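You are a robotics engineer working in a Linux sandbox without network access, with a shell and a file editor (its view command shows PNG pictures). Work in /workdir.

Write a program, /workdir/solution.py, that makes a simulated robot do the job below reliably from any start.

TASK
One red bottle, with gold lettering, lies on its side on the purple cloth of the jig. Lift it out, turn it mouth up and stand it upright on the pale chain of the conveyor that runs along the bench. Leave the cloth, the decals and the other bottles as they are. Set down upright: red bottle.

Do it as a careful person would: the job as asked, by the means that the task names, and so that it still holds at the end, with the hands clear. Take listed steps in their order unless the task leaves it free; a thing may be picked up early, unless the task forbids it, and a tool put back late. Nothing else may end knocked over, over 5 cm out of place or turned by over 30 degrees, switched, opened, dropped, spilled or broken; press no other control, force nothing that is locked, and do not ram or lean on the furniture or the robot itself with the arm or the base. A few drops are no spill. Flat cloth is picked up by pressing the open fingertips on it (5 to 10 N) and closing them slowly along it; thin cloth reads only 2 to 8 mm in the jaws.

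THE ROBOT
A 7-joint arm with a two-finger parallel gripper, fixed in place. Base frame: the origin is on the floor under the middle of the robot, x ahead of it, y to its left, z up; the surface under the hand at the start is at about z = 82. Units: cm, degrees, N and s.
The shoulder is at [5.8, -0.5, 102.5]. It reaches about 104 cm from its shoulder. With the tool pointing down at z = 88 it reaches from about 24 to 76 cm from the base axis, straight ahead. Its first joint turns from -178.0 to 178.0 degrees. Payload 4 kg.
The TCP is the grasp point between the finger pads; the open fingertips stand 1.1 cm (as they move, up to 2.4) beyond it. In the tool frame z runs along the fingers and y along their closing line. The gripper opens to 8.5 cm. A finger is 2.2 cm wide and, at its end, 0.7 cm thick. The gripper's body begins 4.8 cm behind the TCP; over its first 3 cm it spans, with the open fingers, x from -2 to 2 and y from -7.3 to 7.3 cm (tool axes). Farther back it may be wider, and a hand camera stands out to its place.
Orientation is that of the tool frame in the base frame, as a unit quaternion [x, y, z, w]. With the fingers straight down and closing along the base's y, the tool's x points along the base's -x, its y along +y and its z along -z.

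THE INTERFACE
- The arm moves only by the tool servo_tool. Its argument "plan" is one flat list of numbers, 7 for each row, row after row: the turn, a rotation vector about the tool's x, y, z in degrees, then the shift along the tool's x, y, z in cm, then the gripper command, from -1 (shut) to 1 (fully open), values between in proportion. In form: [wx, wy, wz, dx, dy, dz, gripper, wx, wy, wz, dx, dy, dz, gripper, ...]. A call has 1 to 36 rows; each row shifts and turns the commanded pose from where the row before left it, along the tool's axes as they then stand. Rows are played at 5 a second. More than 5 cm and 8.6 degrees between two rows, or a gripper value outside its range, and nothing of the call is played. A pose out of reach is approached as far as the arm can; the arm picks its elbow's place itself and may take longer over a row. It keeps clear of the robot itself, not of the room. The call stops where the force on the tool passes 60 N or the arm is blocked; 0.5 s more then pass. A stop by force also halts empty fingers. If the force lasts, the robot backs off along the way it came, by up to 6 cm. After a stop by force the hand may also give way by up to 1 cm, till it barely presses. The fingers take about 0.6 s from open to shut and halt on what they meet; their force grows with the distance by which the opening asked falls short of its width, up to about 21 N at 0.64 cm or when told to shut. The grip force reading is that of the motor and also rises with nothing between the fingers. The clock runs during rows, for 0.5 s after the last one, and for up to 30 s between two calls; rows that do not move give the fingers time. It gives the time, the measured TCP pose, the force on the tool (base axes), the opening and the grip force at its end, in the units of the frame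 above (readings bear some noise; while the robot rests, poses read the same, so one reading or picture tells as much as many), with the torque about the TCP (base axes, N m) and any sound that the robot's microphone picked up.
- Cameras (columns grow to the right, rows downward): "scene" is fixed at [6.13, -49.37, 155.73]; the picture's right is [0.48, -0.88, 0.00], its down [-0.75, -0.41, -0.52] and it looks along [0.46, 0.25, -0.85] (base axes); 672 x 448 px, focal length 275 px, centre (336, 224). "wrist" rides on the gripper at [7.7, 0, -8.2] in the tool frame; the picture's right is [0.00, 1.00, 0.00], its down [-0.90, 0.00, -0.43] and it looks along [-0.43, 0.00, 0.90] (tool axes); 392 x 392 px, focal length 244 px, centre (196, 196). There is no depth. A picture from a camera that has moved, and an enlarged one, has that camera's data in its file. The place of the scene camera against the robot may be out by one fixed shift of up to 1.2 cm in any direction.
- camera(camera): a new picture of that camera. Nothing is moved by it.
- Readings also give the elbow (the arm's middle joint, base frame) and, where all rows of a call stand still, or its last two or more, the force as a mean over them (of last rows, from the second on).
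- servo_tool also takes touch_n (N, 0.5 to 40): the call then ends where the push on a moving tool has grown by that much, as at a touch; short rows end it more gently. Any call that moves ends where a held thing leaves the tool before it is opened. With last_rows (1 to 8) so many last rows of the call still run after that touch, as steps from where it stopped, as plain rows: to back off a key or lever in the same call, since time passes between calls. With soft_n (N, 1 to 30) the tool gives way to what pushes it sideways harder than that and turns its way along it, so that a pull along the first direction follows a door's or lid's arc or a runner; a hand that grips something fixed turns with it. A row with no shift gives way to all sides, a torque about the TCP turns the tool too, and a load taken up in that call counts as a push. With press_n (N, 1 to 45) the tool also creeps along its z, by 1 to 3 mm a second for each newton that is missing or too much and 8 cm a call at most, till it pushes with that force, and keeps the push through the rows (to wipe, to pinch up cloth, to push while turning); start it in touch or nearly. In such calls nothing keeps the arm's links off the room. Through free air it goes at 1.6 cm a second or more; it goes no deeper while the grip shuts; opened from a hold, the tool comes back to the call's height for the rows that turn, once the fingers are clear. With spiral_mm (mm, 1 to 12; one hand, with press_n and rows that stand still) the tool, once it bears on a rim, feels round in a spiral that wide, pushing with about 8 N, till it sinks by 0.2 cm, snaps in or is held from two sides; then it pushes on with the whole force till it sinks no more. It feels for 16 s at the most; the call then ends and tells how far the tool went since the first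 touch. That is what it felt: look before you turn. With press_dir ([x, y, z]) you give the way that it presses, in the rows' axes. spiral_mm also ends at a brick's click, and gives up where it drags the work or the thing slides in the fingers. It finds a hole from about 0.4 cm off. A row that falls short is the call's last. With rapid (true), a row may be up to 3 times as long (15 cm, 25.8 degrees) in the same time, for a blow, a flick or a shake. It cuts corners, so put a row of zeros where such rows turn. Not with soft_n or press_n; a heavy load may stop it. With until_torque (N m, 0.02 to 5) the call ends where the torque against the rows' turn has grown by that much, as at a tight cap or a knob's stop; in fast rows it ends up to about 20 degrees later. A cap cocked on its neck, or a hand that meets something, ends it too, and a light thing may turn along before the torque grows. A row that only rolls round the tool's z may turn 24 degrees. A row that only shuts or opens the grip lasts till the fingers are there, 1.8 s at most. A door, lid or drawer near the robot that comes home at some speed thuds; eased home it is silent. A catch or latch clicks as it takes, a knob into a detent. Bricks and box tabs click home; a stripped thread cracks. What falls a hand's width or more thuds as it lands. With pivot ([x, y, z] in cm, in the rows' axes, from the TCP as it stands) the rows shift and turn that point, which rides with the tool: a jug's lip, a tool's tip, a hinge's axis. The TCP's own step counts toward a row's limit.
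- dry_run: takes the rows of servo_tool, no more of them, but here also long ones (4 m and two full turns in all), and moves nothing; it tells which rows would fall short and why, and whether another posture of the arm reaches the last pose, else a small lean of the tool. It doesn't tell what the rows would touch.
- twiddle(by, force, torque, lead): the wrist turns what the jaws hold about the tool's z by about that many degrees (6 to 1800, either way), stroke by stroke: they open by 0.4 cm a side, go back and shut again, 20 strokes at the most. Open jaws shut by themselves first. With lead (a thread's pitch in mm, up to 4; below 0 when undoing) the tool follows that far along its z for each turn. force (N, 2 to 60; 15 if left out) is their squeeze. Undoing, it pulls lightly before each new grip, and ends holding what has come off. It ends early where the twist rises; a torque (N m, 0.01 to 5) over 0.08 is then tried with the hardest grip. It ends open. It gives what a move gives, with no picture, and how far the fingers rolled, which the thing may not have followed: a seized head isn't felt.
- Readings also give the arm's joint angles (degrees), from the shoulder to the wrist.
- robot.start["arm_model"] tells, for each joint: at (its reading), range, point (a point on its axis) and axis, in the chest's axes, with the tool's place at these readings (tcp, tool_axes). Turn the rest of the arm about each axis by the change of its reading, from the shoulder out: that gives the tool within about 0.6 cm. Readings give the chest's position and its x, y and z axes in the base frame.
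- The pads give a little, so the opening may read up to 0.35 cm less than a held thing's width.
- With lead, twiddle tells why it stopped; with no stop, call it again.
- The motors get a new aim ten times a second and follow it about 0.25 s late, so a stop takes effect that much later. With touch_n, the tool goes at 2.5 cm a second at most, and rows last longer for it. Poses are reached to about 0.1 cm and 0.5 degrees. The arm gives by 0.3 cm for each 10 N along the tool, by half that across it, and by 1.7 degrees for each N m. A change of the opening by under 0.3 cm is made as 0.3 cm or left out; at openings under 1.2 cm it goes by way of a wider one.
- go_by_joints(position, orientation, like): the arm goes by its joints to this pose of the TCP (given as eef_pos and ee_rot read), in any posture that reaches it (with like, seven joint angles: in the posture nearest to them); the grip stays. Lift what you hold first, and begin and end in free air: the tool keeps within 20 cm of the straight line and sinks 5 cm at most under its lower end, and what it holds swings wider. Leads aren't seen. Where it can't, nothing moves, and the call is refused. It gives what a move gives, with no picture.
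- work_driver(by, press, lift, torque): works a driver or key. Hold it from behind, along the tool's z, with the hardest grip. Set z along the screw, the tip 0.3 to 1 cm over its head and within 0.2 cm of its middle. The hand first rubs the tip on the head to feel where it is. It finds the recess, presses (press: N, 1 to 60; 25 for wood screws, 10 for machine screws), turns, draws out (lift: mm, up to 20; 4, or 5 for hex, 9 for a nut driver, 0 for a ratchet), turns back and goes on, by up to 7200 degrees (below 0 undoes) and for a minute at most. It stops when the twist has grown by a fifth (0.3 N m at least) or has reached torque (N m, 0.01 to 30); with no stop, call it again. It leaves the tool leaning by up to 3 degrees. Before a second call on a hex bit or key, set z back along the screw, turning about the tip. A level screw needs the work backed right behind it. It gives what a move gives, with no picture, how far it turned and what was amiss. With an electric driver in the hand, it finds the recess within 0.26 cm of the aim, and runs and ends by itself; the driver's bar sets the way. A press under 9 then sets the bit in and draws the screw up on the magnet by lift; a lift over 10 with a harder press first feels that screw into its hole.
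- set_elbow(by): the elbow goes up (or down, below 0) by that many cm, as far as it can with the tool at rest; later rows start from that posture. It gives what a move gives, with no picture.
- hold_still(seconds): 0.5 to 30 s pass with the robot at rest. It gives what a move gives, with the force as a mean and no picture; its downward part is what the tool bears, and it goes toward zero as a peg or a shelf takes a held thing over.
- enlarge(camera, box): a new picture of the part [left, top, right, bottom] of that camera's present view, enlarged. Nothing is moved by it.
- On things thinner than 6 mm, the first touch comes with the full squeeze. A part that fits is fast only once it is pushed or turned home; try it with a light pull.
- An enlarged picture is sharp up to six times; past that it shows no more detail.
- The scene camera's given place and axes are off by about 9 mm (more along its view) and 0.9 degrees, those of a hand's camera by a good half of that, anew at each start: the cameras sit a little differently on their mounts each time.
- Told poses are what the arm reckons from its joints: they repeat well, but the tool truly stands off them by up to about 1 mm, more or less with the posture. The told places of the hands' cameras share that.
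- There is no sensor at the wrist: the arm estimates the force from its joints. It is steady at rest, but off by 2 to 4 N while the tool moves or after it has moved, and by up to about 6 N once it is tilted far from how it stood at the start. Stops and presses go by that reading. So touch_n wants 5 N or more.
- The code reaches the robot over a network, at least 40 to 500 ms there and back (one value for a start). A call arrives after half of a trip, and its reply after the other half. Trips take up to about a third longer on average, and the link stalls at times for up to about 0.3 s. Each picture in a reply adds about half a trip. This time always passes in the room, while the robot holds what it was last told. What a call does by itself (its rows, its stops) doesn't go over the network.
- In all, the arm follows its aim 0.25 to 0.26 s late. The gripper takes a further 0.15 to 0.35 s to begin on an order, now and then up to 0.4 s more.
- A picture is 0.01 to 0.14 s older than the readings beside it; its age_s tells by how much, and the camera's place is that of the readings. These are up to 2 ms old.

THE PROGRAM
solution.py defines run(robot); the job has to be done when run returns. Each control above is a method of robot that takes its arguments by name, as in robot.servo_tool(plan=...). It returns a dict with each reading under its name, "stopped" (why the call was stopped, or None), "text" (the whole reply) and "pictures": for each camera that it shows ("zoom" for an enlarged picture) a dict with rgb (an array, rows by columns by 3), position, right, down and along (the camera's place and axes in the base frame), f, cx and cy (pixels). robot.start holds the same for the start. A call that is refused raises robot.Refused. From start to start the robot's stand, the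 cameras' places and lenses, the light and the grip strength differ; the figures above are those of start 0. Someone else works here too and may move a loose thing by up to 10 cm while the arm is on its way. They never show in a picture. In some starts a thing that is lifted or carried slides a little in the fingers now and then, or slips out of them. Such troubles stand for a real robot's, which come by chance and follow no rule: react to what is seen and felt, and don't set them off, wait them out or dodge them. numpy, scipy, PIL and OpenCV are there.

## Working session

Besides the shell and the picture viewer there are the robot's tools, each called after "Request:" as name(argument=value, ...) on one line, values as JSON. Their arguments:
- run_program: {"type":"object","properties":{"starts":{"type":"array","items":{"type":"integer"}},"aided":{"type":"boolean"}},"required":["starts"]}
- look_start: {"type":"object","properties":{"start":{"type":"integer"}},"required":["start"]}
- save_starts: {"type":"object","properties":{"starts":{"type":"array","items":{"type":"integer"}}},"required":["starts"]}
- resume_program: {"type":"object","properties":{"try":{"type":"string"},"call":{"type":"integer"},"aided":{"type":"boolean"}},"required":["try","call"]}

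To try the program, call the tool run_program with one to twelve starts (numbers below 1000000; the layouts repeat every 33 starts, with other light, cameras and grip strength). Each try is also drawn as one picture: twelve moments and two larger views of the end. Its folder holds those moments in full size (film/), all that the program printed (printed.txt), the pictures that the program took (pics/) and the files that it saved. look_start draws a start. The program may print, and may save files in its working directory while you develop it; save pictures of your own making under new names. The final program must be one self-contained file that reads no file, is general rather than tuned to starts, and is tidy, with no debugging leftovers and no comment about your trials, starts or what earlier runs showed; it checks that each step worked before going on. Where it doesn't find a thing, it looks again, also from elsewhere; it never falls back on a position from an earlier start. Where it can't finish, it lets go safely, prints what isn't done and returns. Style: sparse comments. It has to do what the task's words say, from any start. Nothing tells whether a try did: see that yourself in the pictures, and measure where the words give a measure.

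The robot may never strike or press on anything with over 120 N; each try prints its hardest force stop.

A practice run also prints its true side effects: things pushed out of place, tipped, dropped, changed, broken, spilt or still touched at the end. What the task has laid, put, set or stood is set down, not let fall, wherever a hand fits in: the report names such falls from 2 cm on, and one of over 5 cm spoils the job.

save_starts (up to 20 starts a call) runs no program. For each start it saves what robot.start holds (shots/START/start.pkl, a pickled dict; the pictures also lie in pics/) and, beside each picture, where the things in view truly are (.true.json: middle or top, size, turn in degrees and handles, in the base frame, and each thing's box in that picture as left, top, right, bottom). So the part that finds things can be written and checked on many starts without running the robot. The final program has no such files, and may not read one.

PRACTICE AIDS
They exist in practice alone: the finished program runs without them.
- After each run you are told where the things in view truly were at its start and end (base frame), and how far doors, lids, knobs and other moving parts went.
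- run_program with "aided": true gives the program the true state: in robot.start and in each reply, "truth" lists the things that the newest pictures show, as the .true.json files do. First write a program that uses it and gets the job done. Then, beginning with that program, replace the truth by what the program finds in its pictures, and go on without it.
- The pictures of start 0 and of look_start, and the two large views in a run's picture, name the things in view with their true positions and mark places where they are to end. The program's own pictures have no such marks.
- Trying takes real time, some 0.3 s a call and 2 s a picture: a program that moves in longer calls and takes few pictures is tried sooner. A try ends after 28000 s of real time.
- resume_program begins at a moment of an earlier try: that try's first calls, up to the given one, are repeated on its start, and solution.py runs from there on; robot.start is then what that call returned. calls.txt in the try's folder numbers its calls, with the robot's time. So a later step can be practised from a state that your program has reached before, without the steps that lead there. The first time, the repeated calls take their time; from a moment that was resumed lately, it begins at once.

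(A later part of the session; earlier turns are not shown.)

Request:
run_program(starts=[101,102,103,104,105,106,107,108,109,110])

```text
start 101: the program ran to its end; ended at 103 s after 52 calls; force stops 0; side effects: none; picture: runs/019_start101/film.png
truly, at the start (base frame, cm): red bottle with a gold name middle [25.7, -55.7, 88.5], turned -91.0 degrees; conveyor chain middle [73.5, -21.5, 84.4], turned -90.0 degrees; banded red bottle middle [20.3, -24.9, 92.4], turned 88.0 degrees; banded red bottle middle [27.5, -18.3, 92.4], turned 82.0 degrees; laser switch middle [33.5, -51.9, 130.3], turned to 25.0 degrees (shut -25.0, open 25.0); purple cloth middle [19.2, -56.3, 84.3], its own corners [[11.8, -48.6, 81.4], [10.2, -62.9, 82.2], [26.3, -64.9, 82.7], [28.3, -49.2, 83.4]], 85% lying open; red bottle with a crooked band middle [40.8, -21.9, 92.4], turned -150.0 degrees; square gold decal middle [38.5, -34.3, 82.7], its own corners [[37.7, -32.2, 82.9], [36.4, -35.1, 82.6], [39.4, -36.4, 82.5], [40.7, -33.5, 82.8]], 100% lying open; square gold decal middle [39.1, -32.4, 82.9], its own corners [[38.1, -30.4, 83.3], [37.1, -33.4, 82.7], [40.2, -34.3, 82.6], [41.1, -31.3, 83.1]], 100% lying open; square gold decal middle [42.3, -34.0, 82.7], its own corners [[40.6, -32.5, 82.9], [40.8, -35.7, 82.6], [44.0, -35.5, 82.6], [43.8, -32.3, 82.9]], 100% lying open; gold name decal middle [43.0, -47.9, 82.5], its own corners [[37.9, -46.8, 82.4], [38.4, -50.3, 82.5], [48.1, -49.0, 82.5], [47.6, -45.4, 82.5]], 100% lying open; clear film sheet middle [46.4, -32.7, 83.0], its own corners [[37.2, -26.0, 84.2], [37.2, -39.7, 82.5], [55.0, -38.6, 82.5], [56.2, -26.4, 84.1]], 100% lying open; clear film sheet middle [47.2, -35.8, 82.8], its own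 corners [[38.6, -29.0, 83.6], [37.1, -43.3, 82.5], [56.2, -42.8, 82.5], [56.8, -28.3, 83.7]], 100% lying open
truly, at the end (base frame, cm): red bottle with a gold name middle [74.1, -37.7, 95.8], turned -89.0 degrees; conveyor chain middle [73.5, -21.5, 84.4], turned -90.0 degrees; square gold decal middle [55.1, -33.0, 82.8], its own corners [[53.6, -31.3, 83.1], [53.4, -34.4, 82.6], [56.6, -34.6, 82.6], [56.8, -31.5, 83.0]], 100% lying open; square gold decal middle [49.0, -34.8, 82.6], its own corners [[47.8, -32.9, 82.8], [47.1, -36.0, 82.6], [50.2, -36.7, 82.5], [50.9, -33.6, 82.7]], 100% lying open; gold name decal middle [48.4, -40.9, 82.5], its own corners [[52.8, -43.6, 82.5], [53.5, -40.1, 82.5], [43.9, -38.1, 82.5], [43.2, -41.6, 82.5]], 100% lying open; clear film sheet middle [47.2, -35.8, 82.8], its own corners [[38.6, -29.0, 83.6], [37.1, -43.3, 82.5], [56.2, -42.8, 82.5], [56.8, -28.3, 83.7]], 100% lying open; steel decal tray middle [47.6, -42.9, 82.9], turned -90.0 degrees; red bottle with a crooked band middle [40.8, -21.9, 92.4], turned -150.0 degrees; clear film sheet middle [46.4, -32.7, 83.0], its own corners [[37.2, -26.0, 84.2], [37.2, -39.7, 82.5], [55.0, -38.6, 82.5], [56.2, -26.4, 84.1]], 100% lying open; tray liner middle [47.5, -45.4, 82.5], its own corners [[38.8, -36.0, 82.5], [38.8, -54.2, 82.5], [56.0, -55.3, 82.4], [56.4, -36.1, 82.4]], 100% lying open; tray liner middle [46.9, -45.6, 82.4], its own corners [[38.0, -36.0, 82.4], [38.0, -54.6, 82.4], [55.5, -55.6, 82.4], [55.9, -36.0, 82.4]], 100% lying open; tray liner middle [46.9, -45.8, 82.4], its own corners [[37.0, -36.0, 82.4], [37.0, -55.0, 82.4], [56.5, -56.0, 82.4], [56.9, -36.0, 82.4]], 100% lying open; square gold decal middle [42.3, -34.0, 82.7], its own corners [[40.6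, -32.5, 82.9], [40.8, -35.7, 82.6], [44.0, -35.5, 82.6], [43.8, -32.3, 82.9]], 100% lying open; banded red bottle middle [55.5, -12.0, 92.4], turned -110.0 degrees; gold name decal middle [43.0, -47.9, 82.5], its own corners [[37.9, -46.8, 82.4], [38.4, -50.3, 82.5], [48.1, -49.0, 82.5], [47.6, -45.4, 82.5]], 100% lying open; square gold decal middle [39.1, -32.4, 82.9], its own corners [[38.1, -30.4, 83.3], [37.1, -33.4, 82.7], [40.2, -34.3, 82.6], [41.1, -31.3, 83.1]], 100% lying open
truly, parts that move: laser switch turns from -25 (shut) to 25 (open) degrees: 25 at the start, 25 to 25 on the way, 25 at the end
Done: the red bottle stands upright on the chain.

start 102: the program ran to its end; ended at 90 s after 48 calls; force stops 0; side effects: none; picture: runs/019_start102/film.png
truly, at the start (base frame, cm): red bottle with a gold name middle [30.7, -50.7, 88.5], turned -91.0 degrees; conveyor chain middle [78.5, -16.5, 84.4], turned -90.0 degrees; banded red bottle middle [25.3, -19.9, 92.4], turned 88.0 degrees; purple cloth middle [24.2, -51.3, 84.3], its own corners [[16.8, -43.6, 81.4], [15.2, -57.9, 82.2], [31.3, -59.9, 82.7], [33.3, -44.2, 83.4]], 85% lying open; banded red bottle middle [32.5, -13.3, 92.4], turned 82.0 degrees; red bottle with a crooked band middle [45.8, -16.9, 92.4], turned -150.0 degrees; laser plug middle [50.6, -47.1, 128.5], turned 90.0 degrees; square gold decal middle [43.5, -29.3, 82.7], its own corners [[42.7, -27.2, 82.9], [41.4, -30.1, 82.6], [44.4, -31.4, 82.5], [45.7, -28.5, 82.8]], 100% lying open; square gold decal middle [44.1, -27.4, 82.9], its own corners [[43.1, -25.4, 83.3], [42.1, -28.4, 82.7], [45.2, -29.3, 82.6], [46.1, -26.3, 83.1]], 100% lying open; square gold decal middle [47.3, -29.0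, 82.7], its own corners [[45.6, -27.5, 82.9], [45.8, -30.7, 82.6], [49.0, -30.5, 82.6], [48.8, -27.3, 82.9]], 100% lying open
truly, at the end (base frame, cm): red bottle with a gold name middle [79.6, -33.1, 95.8], turned -81.0 degrees; conveyor chain middle [78.5, -16.5, 84.4], turned -90.0 degrees; laser plug middle [50.6, -47.1, 128.5], turned 90.0 degrees; clear film sheet middle [52.2, -30.8, 82.8], its own corners [[43.6, -24.0, 83.6], [42.1, -38.3, 82.5], [61.2, -37.8, 82.5], [61.8, -23.3, 83.7]], 100% lying open; steel decal tray middle [52.6, -37.9, 82.9], turned -90.0 degrees; clear film sheet middle [51.4, -27.7, 83.0], its own corners [[42.2, -21.0, 84.2], [42.2, -34.7, 82.5], [60.0, -33.6, 82.5], [61.2, -21.4, 84.1]], 100% lying open; red bottle with a crooked band middle [45.8, -16.9, 92.4], turned -150.0 degrees; tray liner middle [52.5, -40.4, 82.5], its own corners [[43.9, -31.0, 82.5], [43.8, -49.2, 82.5], [61.0, -50.3, 82.4], [61.4, -31.1, 82.4]], 100% lying open; gold name decal middle [56.6, -47.1, 82.5], its own corners [[51.4, -46.3, 82.5], [52.1, -49.8, 82.5], [61.7, -48.0, 82.7], [61.1, -44.5, 82.5]], 100% lying open; banded red bottle middle [60.5, -7.0, 92.4], turned -110.0 degrees; gold name decal middle [48.0, -42.9, 82.5], its own corners [[42.9, -41.8, 82.4], [43.4, -45.3, 82.5], [53.1, -44.0, 82.5], [52.6, -40.4, 82.5]], 100% lying open; laser cord middle [52.4, -44.9, 139.8]; gold name decal middle [55.5, -50.9, 82.5], its own corners [[50.2, -50.5, 82.5], [51.3, -53.9, 82.9], [60.6, -51.3, 82.4], [59.7, -47.8, 82.6]], 100% lying open; gold name decal middle [52.4, -50.9, 82.6], its own corners [[57.2, -53.0, 82.8], [57.4, -49.4, 82.6], [47.6, -48.8, 82.5], [47.4, -52.4, 82.7]], 100% lying open; banded red bottle middle [50.0, -5.5, 92.4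], turned -80.0 degrees; banded red bottle middle [32.5, -13.3, 92.4], turned 82.0 degrees
truly, parts that move: emergency stop slides from 0 (shut) to 9 (open) mm: 0 at the start, 0 to 0 on the way, 0 at the end
Done: the red bottle stands upright on the chain.

start 103: the program ran to its end; ended at 109 s after 50 calls; force stops 0; side effects: none; picture: runs/019_start103/film.png
truly, at the start (base frame, cm): red bottle with a gold name middle [25.7, -60.7, 88.5], turned -91.0 degrees; conveyor chain middle [73.5, -26.5, 84.4], turned -90.0 degrees; banded red bottle middle [45.0, -15.5, 92.4], turned -80.0 degrees; emergency stop middle [61.1, 1.2, 90.9], slid to 0.0 (shut 0.0, open 0.9); gold band decal middle [43.3, 9.5, 82.0], its own corners [[41.7, 16.9, 82.0], [42.3, 2.0, 82.0], [44.9, 2.0, 82.0], [44.3, 17.0, 82.0]], 100% lying open; gold name decal middle [47.6, -2.2, 82.0], its own corners [[42.6, -0.7, 82.0], [42.8, -4.3, 82.0], [52.6, -3.8, 82.0], [52.4, -0.2, 82.0]], 100% lying open; film with spare decals middle [47.8, 6.5, 82.0], its own corners [[41.1, 18.5, 82.0], [41.0, -5.5, 82.0], [54.5, -5.5, 82.0], [54.6, 18.5, 82.0]], 100% lying open; red stop key middle [61.1, 6.6, 89.3], slid to -0.0 (shut 0.0, open 0.6); banded red bottle middle [55.5, -17.0, 92.4], turned -110.0 degrees; gold band decal middle [47.6, 9.5, 82.0], its own corners [[46.3, 17.0, 82.0], [46.3, 2.0, 82.0], [48.9, 2.0, 82.0], [48.9, 17.0, 82.0]], 100% lying open; green start key middle [61.1, 10.4, 89.3], slid to -0.0 (shut 0.0, open 0.6); banded red bottle middle [27.5, -23.3, 92.4], turned 82.0 degrees; flaked band decal middle [51.9, 9.5, 82.0], its own corners [[50.9, 17.0, 82.0], [50.3, 2.0, 82.0], [52.9, 1.9, 82.0], [53.5, 16.9, 82.0]], 100% lying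 open; speed dial middle [61.1, 14.7, 89.0], turned to 90.0 degrees (shut 0.0, open 180.0); red bottle with a crooked band middle [40.8, -26.9, 92.4], turned -150.0 degrees; conveyor main switch middle [61.1, 19.3, 89.0], turned to 90.0 degrees (shut 0.0, open 90.0)
truly, at the end (base frame, cm): red bottle with a gold name middle [74.2, -42.6, 95.8], turned -90.0 degrees; conveyor chain middle [73.5, -26.5, 84.4], turned -90.0 degrees; square gold decal middle [55.1, -38.0, 82.8], its own corners [[53.6, -36.3, 83.1], [53.4, -39.4, 82.6], [56.6, -39.6, 82.6], [56.8, -36.5, 83.0]], 100% lying open; square gold decal middle [49.0, -39.8, 82.6], its own corners [[47.8, -37.9, 82.8], [47.1, -41.0, 82.6], [50.2, -41.7, 82.5], [50.9, -38.6, 82.7]], 100% lying open; gold name decal middle [48.4, -45.9, 82.5], its own corners [[52.8, -48.6, 82.5], [53.5, -45.1, 82.5], [43.9, -43.1, 82.5], [43.2, -46.6, 82.5]], 100% lying open; clear film sheet middle [47.2, -40.8, 82.8], its own corners [[38.6, -34.0, 83.6], [37.1, -48.3, 82.5], [56.2, -47.8, 82.5], [56.8, -33.3, 83.7]], 100% lying open; red bottle with a crooked band middle [40.8, -26.9, 92.4], turned -150.0 degrees; clear film sheet middle [46.4, -37.7, 83.0], its own corners [[37.2, -31.0, 84.2], [37.2, -44.7, 82.5], [55.0, -43.6, 82.5], [56.2, -31.4, 84.1]], 100% lying open; steel decal tray middle [47.6, -47.9, 82.9], turned -90.0 degrees; tray liner middle [47.5, -50.4, 82.5], its own corners [[38.8, -41.0, 82.5], [38.8, -59.2, 82.5], [56.0, -60.3, 82.4], [56.4, -41.1, 82.4]], 100% lying open; tray liner middle [46.9, -50.6, 82.4], its own corners [[38.0, -41.0, 82.4], [38.0, -59.6, 82.4], [55.5, -60.6, 82.4], [55.9, -41.0, 82.4]], 100% lying open; tray liner middle [46.9, -50.8, 82.4], its own corners [[37.0, -41.0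, 82.4], [37.0, -60.0, 82.4], [56.5, -61.0, 82.4], [56.9, -41.0, 82.4]], 100% lying open; square gold decal middle [42.3, -39.0, 82.7], its own corners [[40.6, -37.5, 82.9], [40.8, -40.7, 82.6], [44.0, -40.5, 82.6], [43.8, -37.3, 82.9]], 100% lying open; banded red bottle middle [55.5, -17.0, 92.4], turned -110.0 degrees; gold name decal middle [51.6, -57.1, 82.5], its own corners [[46.4, -56.3, 82.5], [47.1, -59.8, 82.5], [56.7, -58.0, 82.7], [56.0, -54.5, 82.5]], 100% lying open; gold name decal middle [43.0, -52.9, 82.5], its own corners [[37.9, -51.8, 82.4], [38.4, -55.3, 82.5], [48.1, -54.0, 82.5], [47.6, -50.4, 82.5]], 100% lying open
truly, parts that move: emergency stop slides from 0 (shut) to 9 (open) mm: 0 at the start, 0 to 0 on the way, 0 at the end; red stop key slides from 0 (shut) to 6 (open) mm: -0 at the start, -0 to -0 on the way, -0 at the end; green start key slides from 0 (shut) to 6 (open) mm: -0 at the start, -0 to -0 on the way, -0 at the end; speed dial turns from 0 (shut) to 180 (open) degrees: 90 at the start, 90 to 90 on the way, 90 at the end; conveyor main switch turns from 0 (shut) to 90 (open) degrees: 90 at the start, 90 to 90 on the way, 90 at the end; laser switch turns from -25 (shut) to 25 (open) degrees: 25 at the start, 25 to 25 on the way, 25 at the end
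Done: the red bottle stands upright on the chain.

start 104: the program ran to its end; ended at 105 s after 48 calls; force stops 0; side effects: none; picture: runs/019_start104/film.png
truly, at the start (base frame, cm): red bottle with a gold name middle [25.7, -55.7, 88.5], turned -91.0 degrees; conveyor chain middle [73.5, -21.5, 84.4], turned -90.0 degrees; banded red bottle middle [20.3, -24.9, 92.4], turned 88.0 degrees; banded red bottle middle [27.5, -18.3, 92.4], turned 82.0 degrees; red bottle with a crooked band middle [40.8, -21.9, 92.4], turned -150.0 degrees; purple cloth middle [19.2, -56.3, 84.3], its own corners [[11.8, -48.6, 81.4], [10.2, -62.9, 82.2], [26.3, -64.9, 82.7], [28.3, -49.2, 83.4]], 85% lying open; square gold decal middle [38.6, -34.3, 82.7], its own corners [[37.7, -32.2, 82.9], [36.4, -35.1, 82.6], [39.4, -36.4, 82.5], [40.7, -33.5, 82.8]], 100% lying open; square gold decal middle [39.1, -32.4, 82.9], its own corners [[38.1, -30.4, 83.3], [37.1, -33.4, 82.7], [40.2, -34.3, 82.6], [41.1, -31.3, 83.1]], 100% lying open; square gold decal middle [42.3, -34.0, 82.7], its own corners [[40.6, -32.5, 82.9], [40.8, -35.7, 82.6], [44.0, -35.5, 82.6], [43.8, -32.3, 82.9]], 100% lying open; clear film sheet middle [46.4, -32.7, 83.0], its own corners [[37.2, -26.0, 84.2], [37.2, -39.7, 82.5], [55.1, -38.6, 82.5], [56.2, -26.4, 84.1]], 100% lying open; gold name decal middle [43.0, -47.9, 82.5], its own corners [[37.9, -46.8, 82.4], [38.4, -50.3, 82.5], [48.1, -49.0, 82.5], [47.6, -45.4, 82.5]], 100% lying open; clear film sheet middle [47.2, -35.8, 82.8], its own corners [[38.6, -28.9, 83.6], [37.1, -43.2, 82.5], [56.2, -42.8, 82.5], [56.8, -28.3, 83.7]], 100% lying open; banded red bottle middle [45.0, -10.5, 92.4], turned -80.0 degrees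; steel decal tray middle [47.6, -42.9, 82.9], turned -90.0 degrees; square gold decal middle [49.0, -34.8, 82.6], its own corners [[47.8, -32.8, 82.8], [47.1, -35.9, 82.6], [50.2, -36.7, 82.5], [51.0, -33.6, 82.7]], 100% lying open; gold name decal middle [48.4, -40.9, 82.5], its own corners [[52.8, -43.6, 82.5], [53.5, -40.1, 82.5], [43.9, -38.1, 82.5], [43.2, -41.6, 82.5]], 100% lying open
truly, at the end (base frame, cm): red bottle with a gold name middle [74.3, -37.8, 95.8], turned -89.0 degrees; conveyor chain middle [73.5, -21.5, 84.4], turned -90.0 degrees; square gold decal middle [55.1, -32.9, 82.8], its own corners [[53.7, -31.3, 83.1], [53.4, -34.4, 82.6], [56.6, -34.6, 82.6], [56.8, -31.5, 83.0]], 100% lying open; square gold decal middle [49.0, -34.8, 82.6], its own corners [[47.8, -32.8, 82.8], [47.1, -35.9, 82.6], [50.2, -36.7, 82.5], [51.0, -33.6, 82.7]], 100% lying open; gold name decal middle [48.4, -40.9, 82.5], its own corners [[52.8, -43.6, 82.5], [53.5, -40.1, 82.5], [43.9, -38.1, 82.5], [43.2, -41.6, 82.5]], 100% lying open; clear film sheet middle [47.2, -35.8, 82.8], its own corners [[38.6, -28.9, 83.6], [37.1, -43.2, 82.5], [56.2, -42.8, 82.5], [56.8, -28.3, 83.7]], 100% lying open; steel decal tray middle [47.6, -42.9, 82.9], turned -90.0 degrees; red bottle with a crooked band middle [40.8, -21.9, 92.4], turned -150.0 degrees; clear film sheet middle [46.4, -32.7, 83.0], its own corners [[37.2, -26.0, 84.2], [37.2, -39.7, 82.5], [55.1, -38.6, 82.5], [56.2, -26.4, 84.1]], 100% lying open; tray liner middle [47.5, -45.4, 82.5], its own corners [[38.9, -36.0, 82.5], [38.8, -54.2, 82.5], [56.0, -55.3, 82.4], [56.4, -36.1, 82.4]], 100% lying open; tray liner middle [46.9, -45.6, 82.4], its own corners [[38.1, -36.0, 82.4], [38.1, -54.6, 82.4],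 [55.5, -55.6, 82.4], [55.9, -36.0, 82.4]], 100% lying open; tray liner middle [46.9, -45.8, 82.4], its own corners [[37.1, -36.0, 82.4], [37.1, -55.0, 82.4], [56.5, -56.0, 82.4], [56.9, -36.0, 82.4]], 100% lying open; square gold decal middle [42.3, -34.0, 82.7], its own corners [[40.6, -32.5, 82.9], [40.8, -35.7, 82.6], [44.0, -35.5, 82.6], [43.8, -32.3, 82.9]], 100% lying open; banded red bottle middle [55.5, -12.0, 92.4], turned -110.0 degrees; gold name decal middle [43.0, -47.9, 82.5], its own corners [[37.9, -46.8, 82.4], [38.4, -50.3, 82.5], [48.1, -49.0, 82.5], [47.6, -45.4, 82.5]], 100% lying open; square gold decal middle [39.1, -32.4, 82.9], its own corners [[38.1, -30.4, 83.3], [37.1, -33.4, 82.7], [40.2, -34.3, 82.6], [41.1, -31.3, 83.1]], 100% lying open
truly, parts that move: emergency stop slides from 0 (shut) to 9 (open) mm: 0 at the start, 0 to 0 on the way, 0 at the end
Done: the red bottle stands upright on the chain.

start 105: the program ran to its end; ended at 173 s after 91 calls; force stops 0; side effects: work bottle was dropped, not set down; picture: runs/019_start105/film.png
truly, at the start (base frame, cm): red bottle with a gold name middle [30.7, -50.7, 88.5], turned -91.0 degrees; conveyor chain middle [78.5, -16.5, 84.4], turned -90.0 degrees; red bottle with a crooked band middle [45.8, -16.9, 92.4], turned -150.0 degrees; square gold decal middle [43.5, -29.3, 82.7], its own corners [[42.7, -27.2, 82.9], [41.4, -30.1, 82.6], [44.4, -31.4, 82.5], [45.7, -28.5, 82.8]], 100% lying open; square gold decal middle [44.1, -27.4, 82.9], its own corners [[43.1, -25.4, 83.3], [42.1, -28.4, 82.7], [45.2, -29.3, 82.6], [46.1, -26.3, 83.1]], 100% lying open; square gold decal middle [47.3, -29.0, 82.7], its own corners [[45.6, -27.5, 82.9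], [45.8, -30.7, 82.6], [49.0, -30.5, 82.6], [48.8, -27.3, 82.9]], 100% lying open; clear film sheet middle [51.4, -27.7, 83.0], its own corners [[42.2, -21.0, 84.2], [42.2, -34.7, 82.5], [60.0, -33.6, 82.5], [61.2, -21.4, 84.1]], 100% lying open; clear film sheet middle [52.2, -30.8, 82.8], its own corners [[43.6, -24.0, 83.6], [42.1, -38.3, 82.5], [61.2, -37.8, 82.5], [61.8, -23.3, 83.7]], 100% lying open; gold name decal middle [53.4, -35.9, 82.5], its own corners [[57.8, -38.6, 82.5], [58.5, -35.1, 82.5], [48.9, -33.1, 82.5], [48.2, -36.6, 82.5]], 100% lying open; steel decal tray middle [52.6, -37.9, 82.9], turned -90.0 degrees; gold name decal middle [48.0, -42.9, 82.5], its own corners [[42.9, -41.8, 82.4], [43.4, -45.3, 82.5], [53.1, -44.0, 82.5], [52.6, -40.4, 82.5]], 100% lying open; square gold decal middle [54.0, -29.8, 82.6], its own corners [[52.8, -27.9, 82.8], [52.1, -31.0, 82.6], [55.2, -31.7, 82.5], [55.9, -28.6, 82.7]], 100% lying open; tray liner middle [51.9, -40.6, 82.4], its own corners [[43.0, -31.0, 82.4], [43.0, -49.6, 82.4], [60.5, -50.6, 82.4], [60.9, -31.0, 82.4]], 100% lying open; tray liner middle [51.9, -40.8, 82.4], its own corners [[42.0, -31.0, 82.4], [42.0, -50.0, 82.4], [61.5, -51.0, 82.4], [61.9, -31.0, 82.4]], 100% lying open; tray liner middle [52.5, -40.4, 82.5], its own corners [[43.9, -31.0, 82.5], [43.8, -49.2, 82.5], [61.0, -50.3, 82.4], [61.4, -31.1, 82.4]], 100% lying open; banded red bottle middle [25.3, -19.9, 92.4], turned 88.0 degrees
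truly, at the end (base frame, cm): red bottle with a gold name middle [48.8, -33.8, 86.8], turned -92.0 degrees; conveyor chain middle [78.5, -16.5, 84.4], turned -90.0 degrees; red bottle with a crooked band middle [45.8, -16.9, 92.4], turned -150.0 degrees; banded red bottle middle [32.5, -13.3, 92.4], turned 82.0 degrees; banded red bottle middle [50.0, -5.5, 92.4], turned -80.0 degrees; banded red bottle middle [25.3, -19.9, 92.4], turned 88.0 degrees; banded red bottle middle [60.5, -7.0, 92.4], turned -110.0 degrees; square gold decal middle [47.0, -27.5, 82.7], its own corners [[46.4, -25.4, 83.1], [44.8, -28.1, 82.5], [47.6, -29.7, 82.5], [49.2, -26.9, 82.9]], 100% lying open; square gold decal middle [43.8, -29.9, 82.4], its own corners [[43.6, -27.6, 82.4], [41.5, -30.0, 82.4], [43.9, -32.1, 82.4], [46.0, -29.7, 82.5]], 100% lying open; square gold decal middle [50.6, -29.5, 82.6], its own corners [[48.9, -28.0, 82.7], [49.1, -31.2, 82.6], [52.3, -30.9, 82.6], [52.0, -27.7, 82.8]], 100% lying open; clear film sheet middle [55.1, -27.9, 83.2], its own corners [[45.9, -21.2, 84.2], [45.8, -34.9, 82.5], [63.5, -34.0, 83.8], [64.9, -21.7, 84.2]], 100% lying open; clear film sheet middle [55.7, -31.1, 83.1], its own corners [[47.2, -24.2, 83.4], [45.7, -38.5, 82.5], [64.5, -38.1, 84.3], [65.3, -23.6, 84.3]], 100% lying open; laser cord middle [52.4, -44.9, 139.8]; square gold decal middle [57.4, -30.2, 82.7], its own corners [[56.0, -28.5, 82.8], [55.7, -31.6, 82.6], [58.9, -32.0, 82.7], [59.2, -28.8, 83.0]], 100% lying open; square gold decal middle [62.5, -28.7, 83.6], its own corners [[61.6, -26.6, 83.5], [60.5, -29.5, 83.1], [63.3, -30.7, 83.9], [64.5, -27.8, 84.2]], 100% lying open; gold name decal middle [52.6, 7.8, 82.0], its own corners [[47.6, 9.3, 82.0],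 [47.8, 5.7, 82.0], [57.6, 6.2, 82.0], [57.4, 9.8, 82.0]], 100% lying open
Starting over: the bottle slipped out of the fingers.
Starting over: the bottle slipped out of the fingers.
Not done: the red bottle is not standing on the chain, because the jig's post, which the arm has to pass, was not made out.

start 106: the program ran to its end; ended at 91 s after 48 calls; force stops 0; side effects: none; picture: runs/019_start106/film.png
truly, at the start (base frame, cm): red bottle with a gold name middle [25.7, -60.7, 88.5], turned -91.0 degrees; conveyor chain middle [73.5, -26.5, 84.4], turned -90.0 degrees; banded red bottle middle [20.3, -29.9, 92.4], turned 88.0 degrees; banded red bottle middle [27.5, -23.3, 92.4], turned 82.0 degrees; purple cloth middle [19.2, -61.3, 84.3], its own corners [[11.8, -53.6, 81.4], [10.2, -67.9, 82.2], [26.3, -69.9, 82.7], [28.3, -54.2, 83.4]], 85% lying open; laser switch middle [33.5, -56.9, 130.3], turned to 25.0 degrees (shut -25.0, open 25.0); red bottle with a crooked band middle [40.8, -26.9, 92.4], turned -150.0 degrees; square gold decal middle [38.5, -39.3, 82.7], its own corners [[37.7, -37.2, 82.9], [36.4, -40.1, 82.6], [39.4, -41.4, 82.5], [40.7, -38.5, 82.8]], 100% lying open; square gold decal middle [39.1, -37.4, 82.9], its own corners [[38.1, -35.4, 83.3], [37.1, -38.4, 82.7], [40.2, -39.3, 82.6], [41.1, -36.3, 83.1]], 100% lying open
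truly, at the end (base frame, cm): red bottle with a gold name middle [74.6, -43.0, 95.8], turned -99.0 degrees; conveyor chain middle [73.5, -26.5, 84.4], turned -90.0 degrees; laser plug middle [45.6, -57.1, 128.5], turned 90.0 degrees; gold name decal middle [48.4, -45.9, 82.5], its own corners [[52.8, -48.6, 82.5], [53.5, -45.1, 82.5], [43.9, -43.1, 82.5], [43.2, -46.6, 82.5]], 100% lying open; clear film sheet middle [47.2, -40.8, 82.8], its own corners [[38.6, -34.0, 83.6], [37.1, -48.3, 82.5], [56.2, -47.8, 82.5], [56.8, -33.3, 83.7]], 100% lying open; steel decal tray middle [47.6, -47.9, 82.9], turned -90.0 degrees; clear film sheet middle [46.4, -37.7, 83.0], its own corners [[37.2, -31.0, 84.2], [37.2, -44.7, 82.5], [55.0, -43.6, 82.5], [56.2, -31.4, 84.1]], 100% lying open; red bottle with a crooked band middle [40.8, -26.9, 92.4], turned -150.0 degrees; tray liner middle [47.5, -50.4, 82.5], its own corners [[38.8, -41.0, 82.5], [38.8, -59.2, 82.5], [56.0, -60.3, 82.4], [56.4, -41.1, 82.4]], 100% lying open; tray liner middle [46.9, -50.6, 82.4], its own corners [[38.0, -41.0, 82.4], [38.0, -59.6, 82.4], [55.5, -60.6, 82.4], [55.9, -41.0, 82.4]], 100% lying open; tray liner middle [46.9, -50.8, 82.4], its own corners [[37.0, -41.0, 82.4], [37.0, -60.0, 82.4], [56.5, -61.0, 82.4], [56.9, -41.0, 82.4]], 100% lying open; gold name decal middle [51.6, -57.1, 82.5], its own corners [[46.4, -56.3, 82.5], [47.1, -59.8, 82.5], [56.7, -58.0, 82.7], [56.0, -54.5, 82.5]], 100% lying open; banded red bottle middle [55.5, -17.0, 92.4], turned -110.0 degrees; gold name decal middle [43.0, -52.9, 82.5], its own corners [[37.9, -51.8, 82.4], [38.4, -55.3, 82.5], [48.1, -54.0, 82.5], [47.6, -50.4, 82.5]], 100% lying open; laser cord middle [47.4, -54.9, 139.8]; laser switch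 middle [33.5, -56.9, 130.3], turned to 25.0 degrees (shut -25.0, open 25.0)
truly, parts that move: laser switch turns from -25 (shut) to 25 (open) degrees: 25 at the start, 25 to 25 on the way, 25 at the end; emergency stop slides from 0 (shut) to 9 (open) mm: 0 at the start, 0 to 0 on the way, 0 at the end
Done: the red bottle stands upright on the chain.

start 107: the program ran to its end; ended at 103 s after 52 calls; force stops 0; side effects: none; picture: runs/019_start107/film.png
truly, at the start (base frame, cm): red bottle with a gold name middle [25.7, -55.7, 88.5], turned -91.0 degrees; conveyor chain middle [73.5, -21.5, 84.4], turned -90.0 degrees; red bottle with a crooked band middle [40.8, -21.9, 92.4], turned -150.0 degrees; banded red bottle middle [45.0, -10.5, 92.4], turned -80.0 degrees; banded red bottle middle [55.5, -12.0, 92.4], turned -110.0 degrees; clear film sheet middle [46.4, -32.7, 83.0], its own corners [[37.2, -26.0, 84.2], [37.2, -39.7, 82.5], [55.1, -38.6, 82.5], [56.2, -26.4, 84.1]], 100% lying open; banded red bottle middle [27.5, -18.3, 92.4], turned 82.0 degrees; square gold decal middle [39.1, -32.4, 82.9], its own corners [[38.1, -30.4, 83.3], [37.1, -33.4, 82.7], [40.2, -34.3, 82.6], [41.1, -31.3, 83.1]], 100% lying open; square gold decal middle [42.3, -34.0, 82.7], its own corners [[40.6, -32.5, 82.9], [40.8, -35.7, 82.6], [44.0, -35.5, 82.6], [43.8, -32.3, 82.9]], 100% lying open; square gold decal middle [49.0, -34.8, 82.6], its own corners [[47.8, -32.8, 82.8], [47.1, -35.9, 82.6], [50.2, -36.7, 82.5], [51.0, -33.6, 82.7]], 100% lying open; clear film sheet middle [47.2, -35.8, 82.8], its own corners [[38.6, -28.9, 83.6], [37.1, -43.2, 82.5], [56.2, -42.8, 82.5], [56.8, -28.3, 83.7]], 100% lying open; square gold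 decal middle [55.1, -32.9, 82.8], its own corners [[53.7, -31.3, 83.1], [53.4, -34.4, 82.6], [56.6, -34.6, 82.6], [56.8, -31.5, 83.0]], 100% lying open; square gold decal middle [38.6, -34.3, 82.7], its own corners [[37.7, -32.2, 82.9], [36.4, -35.1, 82.6], [39.4, -36.4, 82.5], [40.7, -33.5, 82.8]], 100% lying open; gold name decal middle [48.4, -40.9, 82.5], its own corners [[52.8, -43.6, 82.5], [53.5, -40.1, 82.5], [43.9, -38.1, 82.5], [43.2, -41.6, 82.5]], 100% lying open; steel decal tray middle [47.6, -42.9, 82.9], turned -90.0 degrees; banded red bottle middle [20.3, -24.9, 92.4], turned 88.0 degrees
truly, at the end (base frame, cm): red bottle with a gold name middle [73.8, -37.6, 95.8], turned -89.0 degrees; conveyor chain middle [73.5, -21.5, 84.4], turned -90.0 degrees; gold name decal middle [48.4, -40.9, 82.5], its own corners [[52.8, -43.6, 82.5], [53.5, -40.1, 82.5], [43.9, -38.1, 82.5], [43.2, -41.6, 82.5]], 100% lying open; clear film sheet middle [47.2, -35.8, 82.8], its own corners [[38.6, -28.9, 83.6], [37.1, -43.2, 82.5], [56.2, -42.8, 82.5], [56.8, -28.3, 83.7]], 100% lying open; red bottle with a crooked band middle [40.8, -21.9, 92.4], turned -150.0 degrees; clear film sheet middle [46.4, -32.7, 83.0], its own corners [[37.2, -26.0, 84.2], [37.2, -39.7, 82.5], [55.1, -38.6, 82.5], [56.2, -26.4, 84.1]], 100% lying open; steel decal tray middle [47.6, -42.9, 82.9], turned -90.0 degrees; tray liner middle [47.5, -45.4, 82.5], its own corners [[38.9, -36.0, 82.5], [38.8, -54.2, 82.5], [56.0, -55.3, 82.4], [56.4, -36.1, 82.4]], 100% lying open; tray liner middle [46.9, -45.6, 82.4], its own corners [[38.1, -36.0, 82.4], [38.1, -54.6, 82.4], [55.5, -55.6, 82.4], [55.9, -36.0, 82.4]], 100% lying open; tray liner middle [46.9, -45.8, 82.4], its own corners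 [[37.1, -36.0, 82.4], [37.1, -55.0, 82.4], [56.5, -56.0, 82.4], [56.9, -36.0, 82.4]], 100% lying open; square gold decal middle [42.3, -34.0, 82.7], its own corners [[40.6, -32.5, 82.9], [40.8, -35.7, 82.6], [44.0, -35.5, 82.6], [43.8, -32.3, 82.9]], 100% lying open; banded red bottle middle [55.5, -12.0, 92.4], turned -110.0 degrees; gold name decal middle [43.0, -47.9, 82.5], its own corners [[37.9, -46.8, 82.4], [38.4, -50.3, 82.5], [48.1, -49.0, 82.5], [47.6, -45.4, 82.5]], 100% lying open; square gold decal middle [39.1, -32.4, 82.9], its own corners [[38.1, -30.4, 83.3], [37.1, -33.4, 82.7], [40.2, -34.3, 82.6], [41.1, -31.3, 83.1]], 100% lying open; laser cord middle [47.4, -49.9, 139.8]; square gold decal middle [38.6, -34.3, 82.7], its own corners [[37.7, -32.2, 82.9], [36.4, -35.1, 82.6], [39.4, -36.4, 82.5], [40.7, -33.5, 82.8]], 100% lying open
truly, parts that move: laser switch turns from -25 (shut) to 25 (open) degrees: 25 at the start, 25 to 25 on the way, 25 at the end
Done: the red bottle stands upright on the chain.

start 108: the program ran to its end; ended at 94 s after 52 calls; force stops 0; side effects: none; picture: runs/019_start108/film.png
truly, at the start (base frame, cm): red bottle with a gold name middle [30.7, -50.7, 88.5], turned -91.0 degrees; conveyor chain middle [78.5, -16.5, 84.4], turned -90.0 degrees; purple cloth middle [24.2, -51.3, 84.3], its own corners [[16.8, -43.6, 81.4], [15.2, -57.9, 82.2], [31.3, -59.9, 82.7], [33.3, -44.2, 83.4]], 85% lying open; banded red bottle middle [25.3, -19.9, 92.4], turned 88.0 degrees; banded red bottle middle [32.5, -13.3, 92.4], turned 82.0 degrees; laser plug middle [50.6, -47.1, 128.5], turned 90.0 degrees; square gold decal middle [43.6, -29.3, 82.7], its own corners [[42.7, -27.2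, 82.9], [41.4, -30.1, 82.6], [44.4, -31.4, 82.5], [45.7, -28.5, 82.8]], 100% lying open; square gold decal middle [44.1, -27.4, 82.9], its own corners [[43.1, -25.4, 83.3], [42.1, -28.4, 82.7], [45.2, -29.3, 82.6], [46.1, -26.3, 83.1]], 100% lying open; gold name decal middle [48.0, -42.9, 82.5], its own corners [[42.9, -41.8, 82.4], [43.4, -45.3, 82.5], [53.1, -44.0, 82.5], [52.6, -40.4, 82.5]], 100% lying open; red bottle with a crooked band middle [45.8, -16.9, 92.4], turned -150.0 degrees; square gold decal middle [47.3, -29.0, 82.7], its own corners [[45.6, -27.5, 82.9], [45.8, -30.7, 82.6], [49.0, -30.5, 82.6], [48.8, -27.3, 82.9]], 100% lying open; yellow backing board middle [25.5, -71.6, 82.3], turned -90.0 degrees; tray liner middle [51.9, -40.6, 82.4], its own corners [[43.1, -31.0, 82.4], [43.1, -49.6, 82.4], [60.5, -50.6, 82.4], [60.9, -31.0, 82.4]], 100% lying open; tray liner middle [51.9, -40.8, 82.4], its own corners [[42.1, -31.0, 82.4], [42.1, -50.0, 82.4], [61.5, -51.0, 82.4], [61.9, -31.0, 82.4]], 100% lying open; tray liner middle [52.5, -40.4, 82.5], its own corners [[43.9, -31.0, 82.5], [43.8, -49.2, 82.5], [61.0, -50.3, 82.4], [61.4, -31.1, 82.4]], 100% lying open; steel decal tray middle [52.6, -37.9, 82.9], turned -90.0 degrees
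truly, at the end (base frame, cm): red bottle with a gold name middle [78.7, -33.4, 95.8], turned -90.0 degrees; conveyor chain middle [78.5, -16.5, 84.4], turned -90.0 degrees; laser plug middle [50.6, -47.1, 128.5], turned 90.0 degrees; clear film sheet middle [52.2, -30.8, 82.8], its own corners [[43.6, -23.9, 83.6], [42.1, -38.2, 82.5], [61.2, -37.8, 82.5], [61.8, -23.3, 83.7]], 100% lying open; steel decal tray middle [52.6, -37.9, 82.9], turned -90.0 degrees; clear film sheet middle [51.4, -27.7, 83.0], its own corners [[42.2, -21.0, 84.2], [42.2, -34.7, 82.5], [60.1, -33.6, 82.5], [61.2, -21.4, 84.1]], 100% lying open; red bottle with a crooked band middle [45.8, -16.9, 92.4], turned -150.0 degrees; tray liner middle [52.5, -40.4, 82.5], its own corners [[43.9, -31.0, 82.5], [43.8, -49.2, 82.5], [61.0, -50.3, 82.4], [61.4, -31.1, 82.4]], 100% lying open; gold name decal middle [56.6, -47.1, 82.5], its own corners [[51.4, -46.2, 82.5], [52.1, -49.8, 82.5], [61.7, -48.0, 82.7], [61.1, -44.5, 82.5]], 100% lying open; banded red bottle middle [60.5, -7.0, 92.4], turned -110.0 degrees; gold name decal middle [48.0, -42.9, 82.5], its own corners [[42.9, -41.8, 82.4], [43.4, -45.3, 82.5], [53.1, -44.0, 82.5], [52.6, -40.4, 82.5]], 100% lying open; laser cord middle [52.4, -44.9, 139.8]; gold name decal middle [55.5, -50.9, 82.5], its own corners [[50.3, -50.5, 82.5], [51.4, -53.9, 82.9], [60.7, -51.3, 82.4], [59.7, -47.8, 82.6]], 100% lying open; gold name decal middle [52.4, -50.9, 82.6], its own corners [[57.2, -53.0, 82.8], [57.4, -49.4, 82.6], [47.6, -48.8, 82.5], [47.4, -52.4, 82.7]], 100% lying open; banded red bottle middle [50.0, -5.5, 92.4], turned -80.0 degrees; banded red bottle middle [32.5, -13.3, 92.4], turned 82.0 degrees
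truly, parts that move: emergency stop slides from 0 (shut) to 9 (open) mm: 0 at the start, 0 to 0 on the way, 0 at the end
Done: the red bottle stands upright on the chain.

start 109: the program ran to its end; ended at 105 s after 52 calls; force stops 0; side effects: none; picture: runs/019_start109/film.png
truly, at the start (base frame, cm): red bottle with a gold name middle [25.7, -60.7, 88.5], turned -91.0 degrees; conveyor chain middle [73.5, -26.5, 84.4], turned -90.0 degrees; red bottle with a crooked band middle [40.8, -26.9, 92.4], turned -150.0 degrees; banded red bottle middle [27.5, -23.3, 92.4], turned 82.0 degrees; banded red bottle middle [20.3, -29.9, 92.4], turned 88.0 degrees; banded red bottle middle [45.0, -15.5, 92.4], turned -80.0 degrees; square gold decal middle [39.1, -37.4, 82.9], its own corners [[38.1, -35.4, 83.3], [37.1, -38.4, 82.7], [40.2, -39.3, 82.6], [41.1, -36.3, 83.1]], 100% lying open; square gold decal middle [38.5, -39.3, 82.7], its own corners [[37.7, -37.2, 82.9], [36.4, -40.1, 82.6], [39.4, -41.4, 82.5], [40.7, -38.5, 82.8]], 100% lying open; square gold decal middle [42.3, -39.0, 82.7], its own corners [[40.6, -37.5, 82.9], [40.8, -40.7, 82.6], [44.0, -40.5, 82.6], [43.8, -37.3, 82.9]], 100% lying open; clear film sheet middle [46.4, -37.7, 83.0], its own corners [[37.2, -31.0, 84.2], [37.2, -44.7, 82.5], [55.0, -43.6, 82.5], [56.2, -31.4, 84.1]], 100% lying open; banded red bottle middle [55.5, -17.0, 92.4], turned -110.0 degrees; clear film sheet middle [47.2, -40.8, 82.8], its own corners [[38.6, -34.0, 83.6], [37.1, -48.3, 82.5], [56.2, -47.8, 82.5], [56.8, -33.3, 83.7]], 100% lying open; square gold decal middle [49.0, -39.8, 82.6], its own corners [[47.8, -37.9, 82.8], [47.1, -41.0, 82.6], [50.2, -41.7, 82.5], [50.9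, -38.6, 82.7]], 100% lying open; laser switch middle [33.5, -56.9, 130.3], turned to 25.0 degrees (shut -25.0, open 25.0); gold name decal middle [48.4, -45.9, 82.5], its own corners [[52.8, -48.6, 82.5], [53.5, -45.1, 82.5], [43.9, -43.1, 82.5], [43.2, -46.6, 82.5]], 100% lying open; square gold decal middle [55.1, -38.0, 82.8], its own corners [[53.6, -36.3, 83.1], [53.4, -39.4, 82.6], [56.6, -39.6, 82.6], [56.8, -36.5, 83.0]], 100% lying open
truly, at the end (base frame, cm): red bottle with a gold name middle [73.3, -43.9, 95.8], turned -94.0 degrees; conveyor chain middle [73.5, -26.5, 84.4], turned -90.0 degrees; gold name decal middle [48.4, -45.9, 82.5], its own corners [[52.8, -48.6, 82.5], [53.5, -45.1, 82.5], [43.9, -43.1, 82.5], [43.2, -46.6, 82.5]], 100% lying open; clear film sheet middle [47.2, -40.8, 82.8], its own corners [[38.6, -34.0, 83.6], [37.1, -48.3, 82.5], [56.2, -47.8, 82.5], [56.8, -33.3, 83.7]], 100% lying open; steel decal tray middle [47.6, -47.9, 82.9], turned -90.0 degrees; red bottle with a crooked band middle [40.8, -26.9, 92.4], turned -150.0 degrees; tray liner middle [47.5, -50.4, 82.5], its own corners [[38.8, -41.0, 82.5], [38.8, -59.2, 82.5], [56.0, -60.3, 82.4], [56.4, -41.1, 82.4]], 100% lying open; tray liner middle [46.9, -50.6, 82.4], its own corners [[38.0, -41.0, 82.4], [38.0, -59.6, 82.4], [55.5, -60.6, 82.4], [55.9, -41.0, 82.4]], 100% lying open; tray liner middle [46.9, -50.8, 82.4], its own corners [[37.0, -41.0, 82.4], [37.0, -60.0, 82.4], [56.5, -61.0, 82.4], [56.9, -41.0, 82.4]], 100% lying open; gold name decal middle [51.6, -57.1, 82.5], its own corners [[46.4, -56.3, 82.5], [47.1, -59.8, 82.5], [56.7, -58.0, 82.7], [56.0, -54.5, 82.5]], 100% lying open; gold name decal middle [43.0, -52.9, 82.5], its own corners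 [[37.9, -51.8, 82.4], [38.4, -55.3, 82.5], [48.1, -54.0, 82.5], [47.6, -50.4, 82.5]], 100% lying open; banded red bottle middle [55.5, -17.0, 92.4], turned -110.0 degrees; laser switch middle [33.5, -56.9, 130.3], turned to 25.0 degrees (shut -25.0, open 25.0); banded red bottle middle [45.0, -15.5, 92.4], turned -80.0 degrees; gold name decal middle [41.1, -60.9, 82.5], its own corners [[36.4, -58.5, 82.5], [36.0, -62.0, 82.9], [45.6, -63.3, 82.6], [46.2, -59.8, 82.5]], 100% lying open; banded red bottle middle [20.3, -29.9, 92.4], turned 88.0 degrees
truly, parts that move: laser switch turns from -25 (shut) to 25 (open) degrees: 25 at the start, 25 to 25 on the way, 25 at the end; emergency stop slides from 0 (shut) to 9 (open) mm: 0 at the start, 0 to 0 on the way, 0 at the end
Done: the red bottle stands upright on the chain.

start 110: the program ran to its end; ended at 111 s after 52 calls; force stops 0; side effects: none; picture: runs/019_start110/film.png
truly, at the start (base frame, cm): red bottle with a gold name middle [25.7, -55.7, 88.5], turned -91.0 degrees; conveyor chain middle [73.5, -21.5, 84.4], turned -90.0 degrees; purple cloth middle [19.2, -56.3, 84.3], its own corners [[11.8, -48.6, 81.4], [10.2, -62.9, 82.2], [26.3, -64.9, 82.7], [28.3, -49.2, 83.4]], 85% lying open; banded red bottle middle [20.3, -24.9, 92.4], turned 88.0 degrees; laser switch middle [33.5, -51.9, 130.3], turned to 25.0 degrees (shut -25.0, open 25.0); banded red bottle middle [27.5, -18.3, 92.4], turned 82.0 degrees; square gold decal middle [38.5, -34.3, 82.7], its own corners [[37.7, -32.2, 82.9], [36.4, -35.1, 82.6], [39.4, -36.4, 82.5], [40.7, -33.5, 82.8]], 100% lying open; square gold decal middle [39.1, -32.4, 82.9], its own corners [[38.1, -30.4, 83.3], [37.1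, -33.4, 82.7], [40.2, -34.3, 82.6], [41.1, -31.3, 83.1]], 100% lying open; yellow backing board middle [20.5, -76.6, 82.3], turned -90.0 degrees; gold name decal middle [41.1, -55.9, 82.5], its own corners [[36.4, -53.5, 82.5], [36.0, -57.0, 82.9], [45.6, -58.3, 82.6], [46.2, -54.8, 82.5]], 100% lying open; gold name decal middle [43.0, -47.9, 82.5], its own corners [[37.9, -46.8, 82.4], [38.4, -50.3, 82.5], [48.1, -49.0, 82.5], [47.6, -45.4, 82.5]], 100% lying open; red bottle with a crooked band middle [40.8, -21.9, 92.4], turned -150.0 degrees; square gold decal middle [42.3, -34.0, 82.7], its own corners [[40.6, -32.5, 82.9], [40.8, -35.7, 82.6], [44.0, -35.5, 82.6], [43.8, -32.3, 82.9]], 100% lying open; laser plug middle [45.6, -52.1, 128.5], turned 90.0 degrees
truly, at the end (base frame, cm): red bottle with a gold name middle [73.8, -37.9, 95.8], turned -90.0 degrees; conveyor chain middle [73.5, -21.5, 84.4], turned -90.0 degrees; laser plug middle [45.6, -52.1, 128.5], turned 90.0 degrees; clear film sheet middle [47.2, -35.8, 82.8], its own corners [[38.6, -29.0, 83.6], [37.1, -43.3, 82.5], [56.2, -42.8, 82.5], [56.8, -28.3, 83.7]], 100% lying open; steel decal tray middle [47.6, -42.9, 82.9], turned -90.0 degrees; tray liner middle [47.5, -45.4, 82.5], its own corners [[38.8, -36.0, 82.5], [38.8, -54.2, 82.5], [56.0, -55.3, 82.4], [56.4, -36.1, 82.4]], 100% lying open; tray liner middle [46.9, -45.6, 82.4], its own corners [[38.0, -36.0, 82.4], [38.0, -54.6, 82.4], [55.5, -55.6, 82.4], [55.9, -36.0, 82.4]], 100% lying open; tray liner middle [46.9, -45.8, 82.4], its own corners [[37.0, -36.0, 82.4], [37.0, -55.0, 82.4], [56.5, -56.0, 82.4], [56.9, -36.0, 82.4]], 100% lying open; gold name decal middle [51.6, -52.1, 82.5], its own corners [[46.4, -51.3, 82.5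], [47.1, -54.8, 82.5], [56.7, -53.0, 82.7], [56.1, -49.5, 82.5]], 100% lying open; banded red bottle middle [55.5, -12.0, 92.4], turned -110.0 degrees; gold name decal middle [43.0, -47.9, 82.5], its own corners [[37.9, -46.8, 82.4], [38.4, -50.3, 82.5], [48.1, -49.0, 82.5], [47.6, -45.4, 82.5]], 100% lying open; laser cord middle [47.4, -49.9, 139.8]; gold name decal middle [50.4, -55.9, 82.5], its own corners [[45.2, -55.5, 82.5], [46.3, -58.9, 82.9], [55.6, -56.3, 82.4], [54.7, -52.8, 82.6]], 100% lying open; laser switch middle [33.5, -51.9, 130.3], turned to 25.0 degrees (shut -25.0, open 25.0); gold name decal middle [47.4, -55.9, 82.6], its own corners [[52.2, -58.0, 82.8], [52.4, -54.4, 82.6], [42.6, -53.8, 82.5], [42.4, -57.4, 82.7]], 100% lying open; banded red bottle middle [45.0, -10.5, 92.4], turned -80.0 degrees
truly, parts that move: laser switch turns from -25 (shut) to 25 (open) degrees: 25 at the start, 25 to 25 on the way, 25 at the end
Done: the red bottle stands upright on the chain.
```

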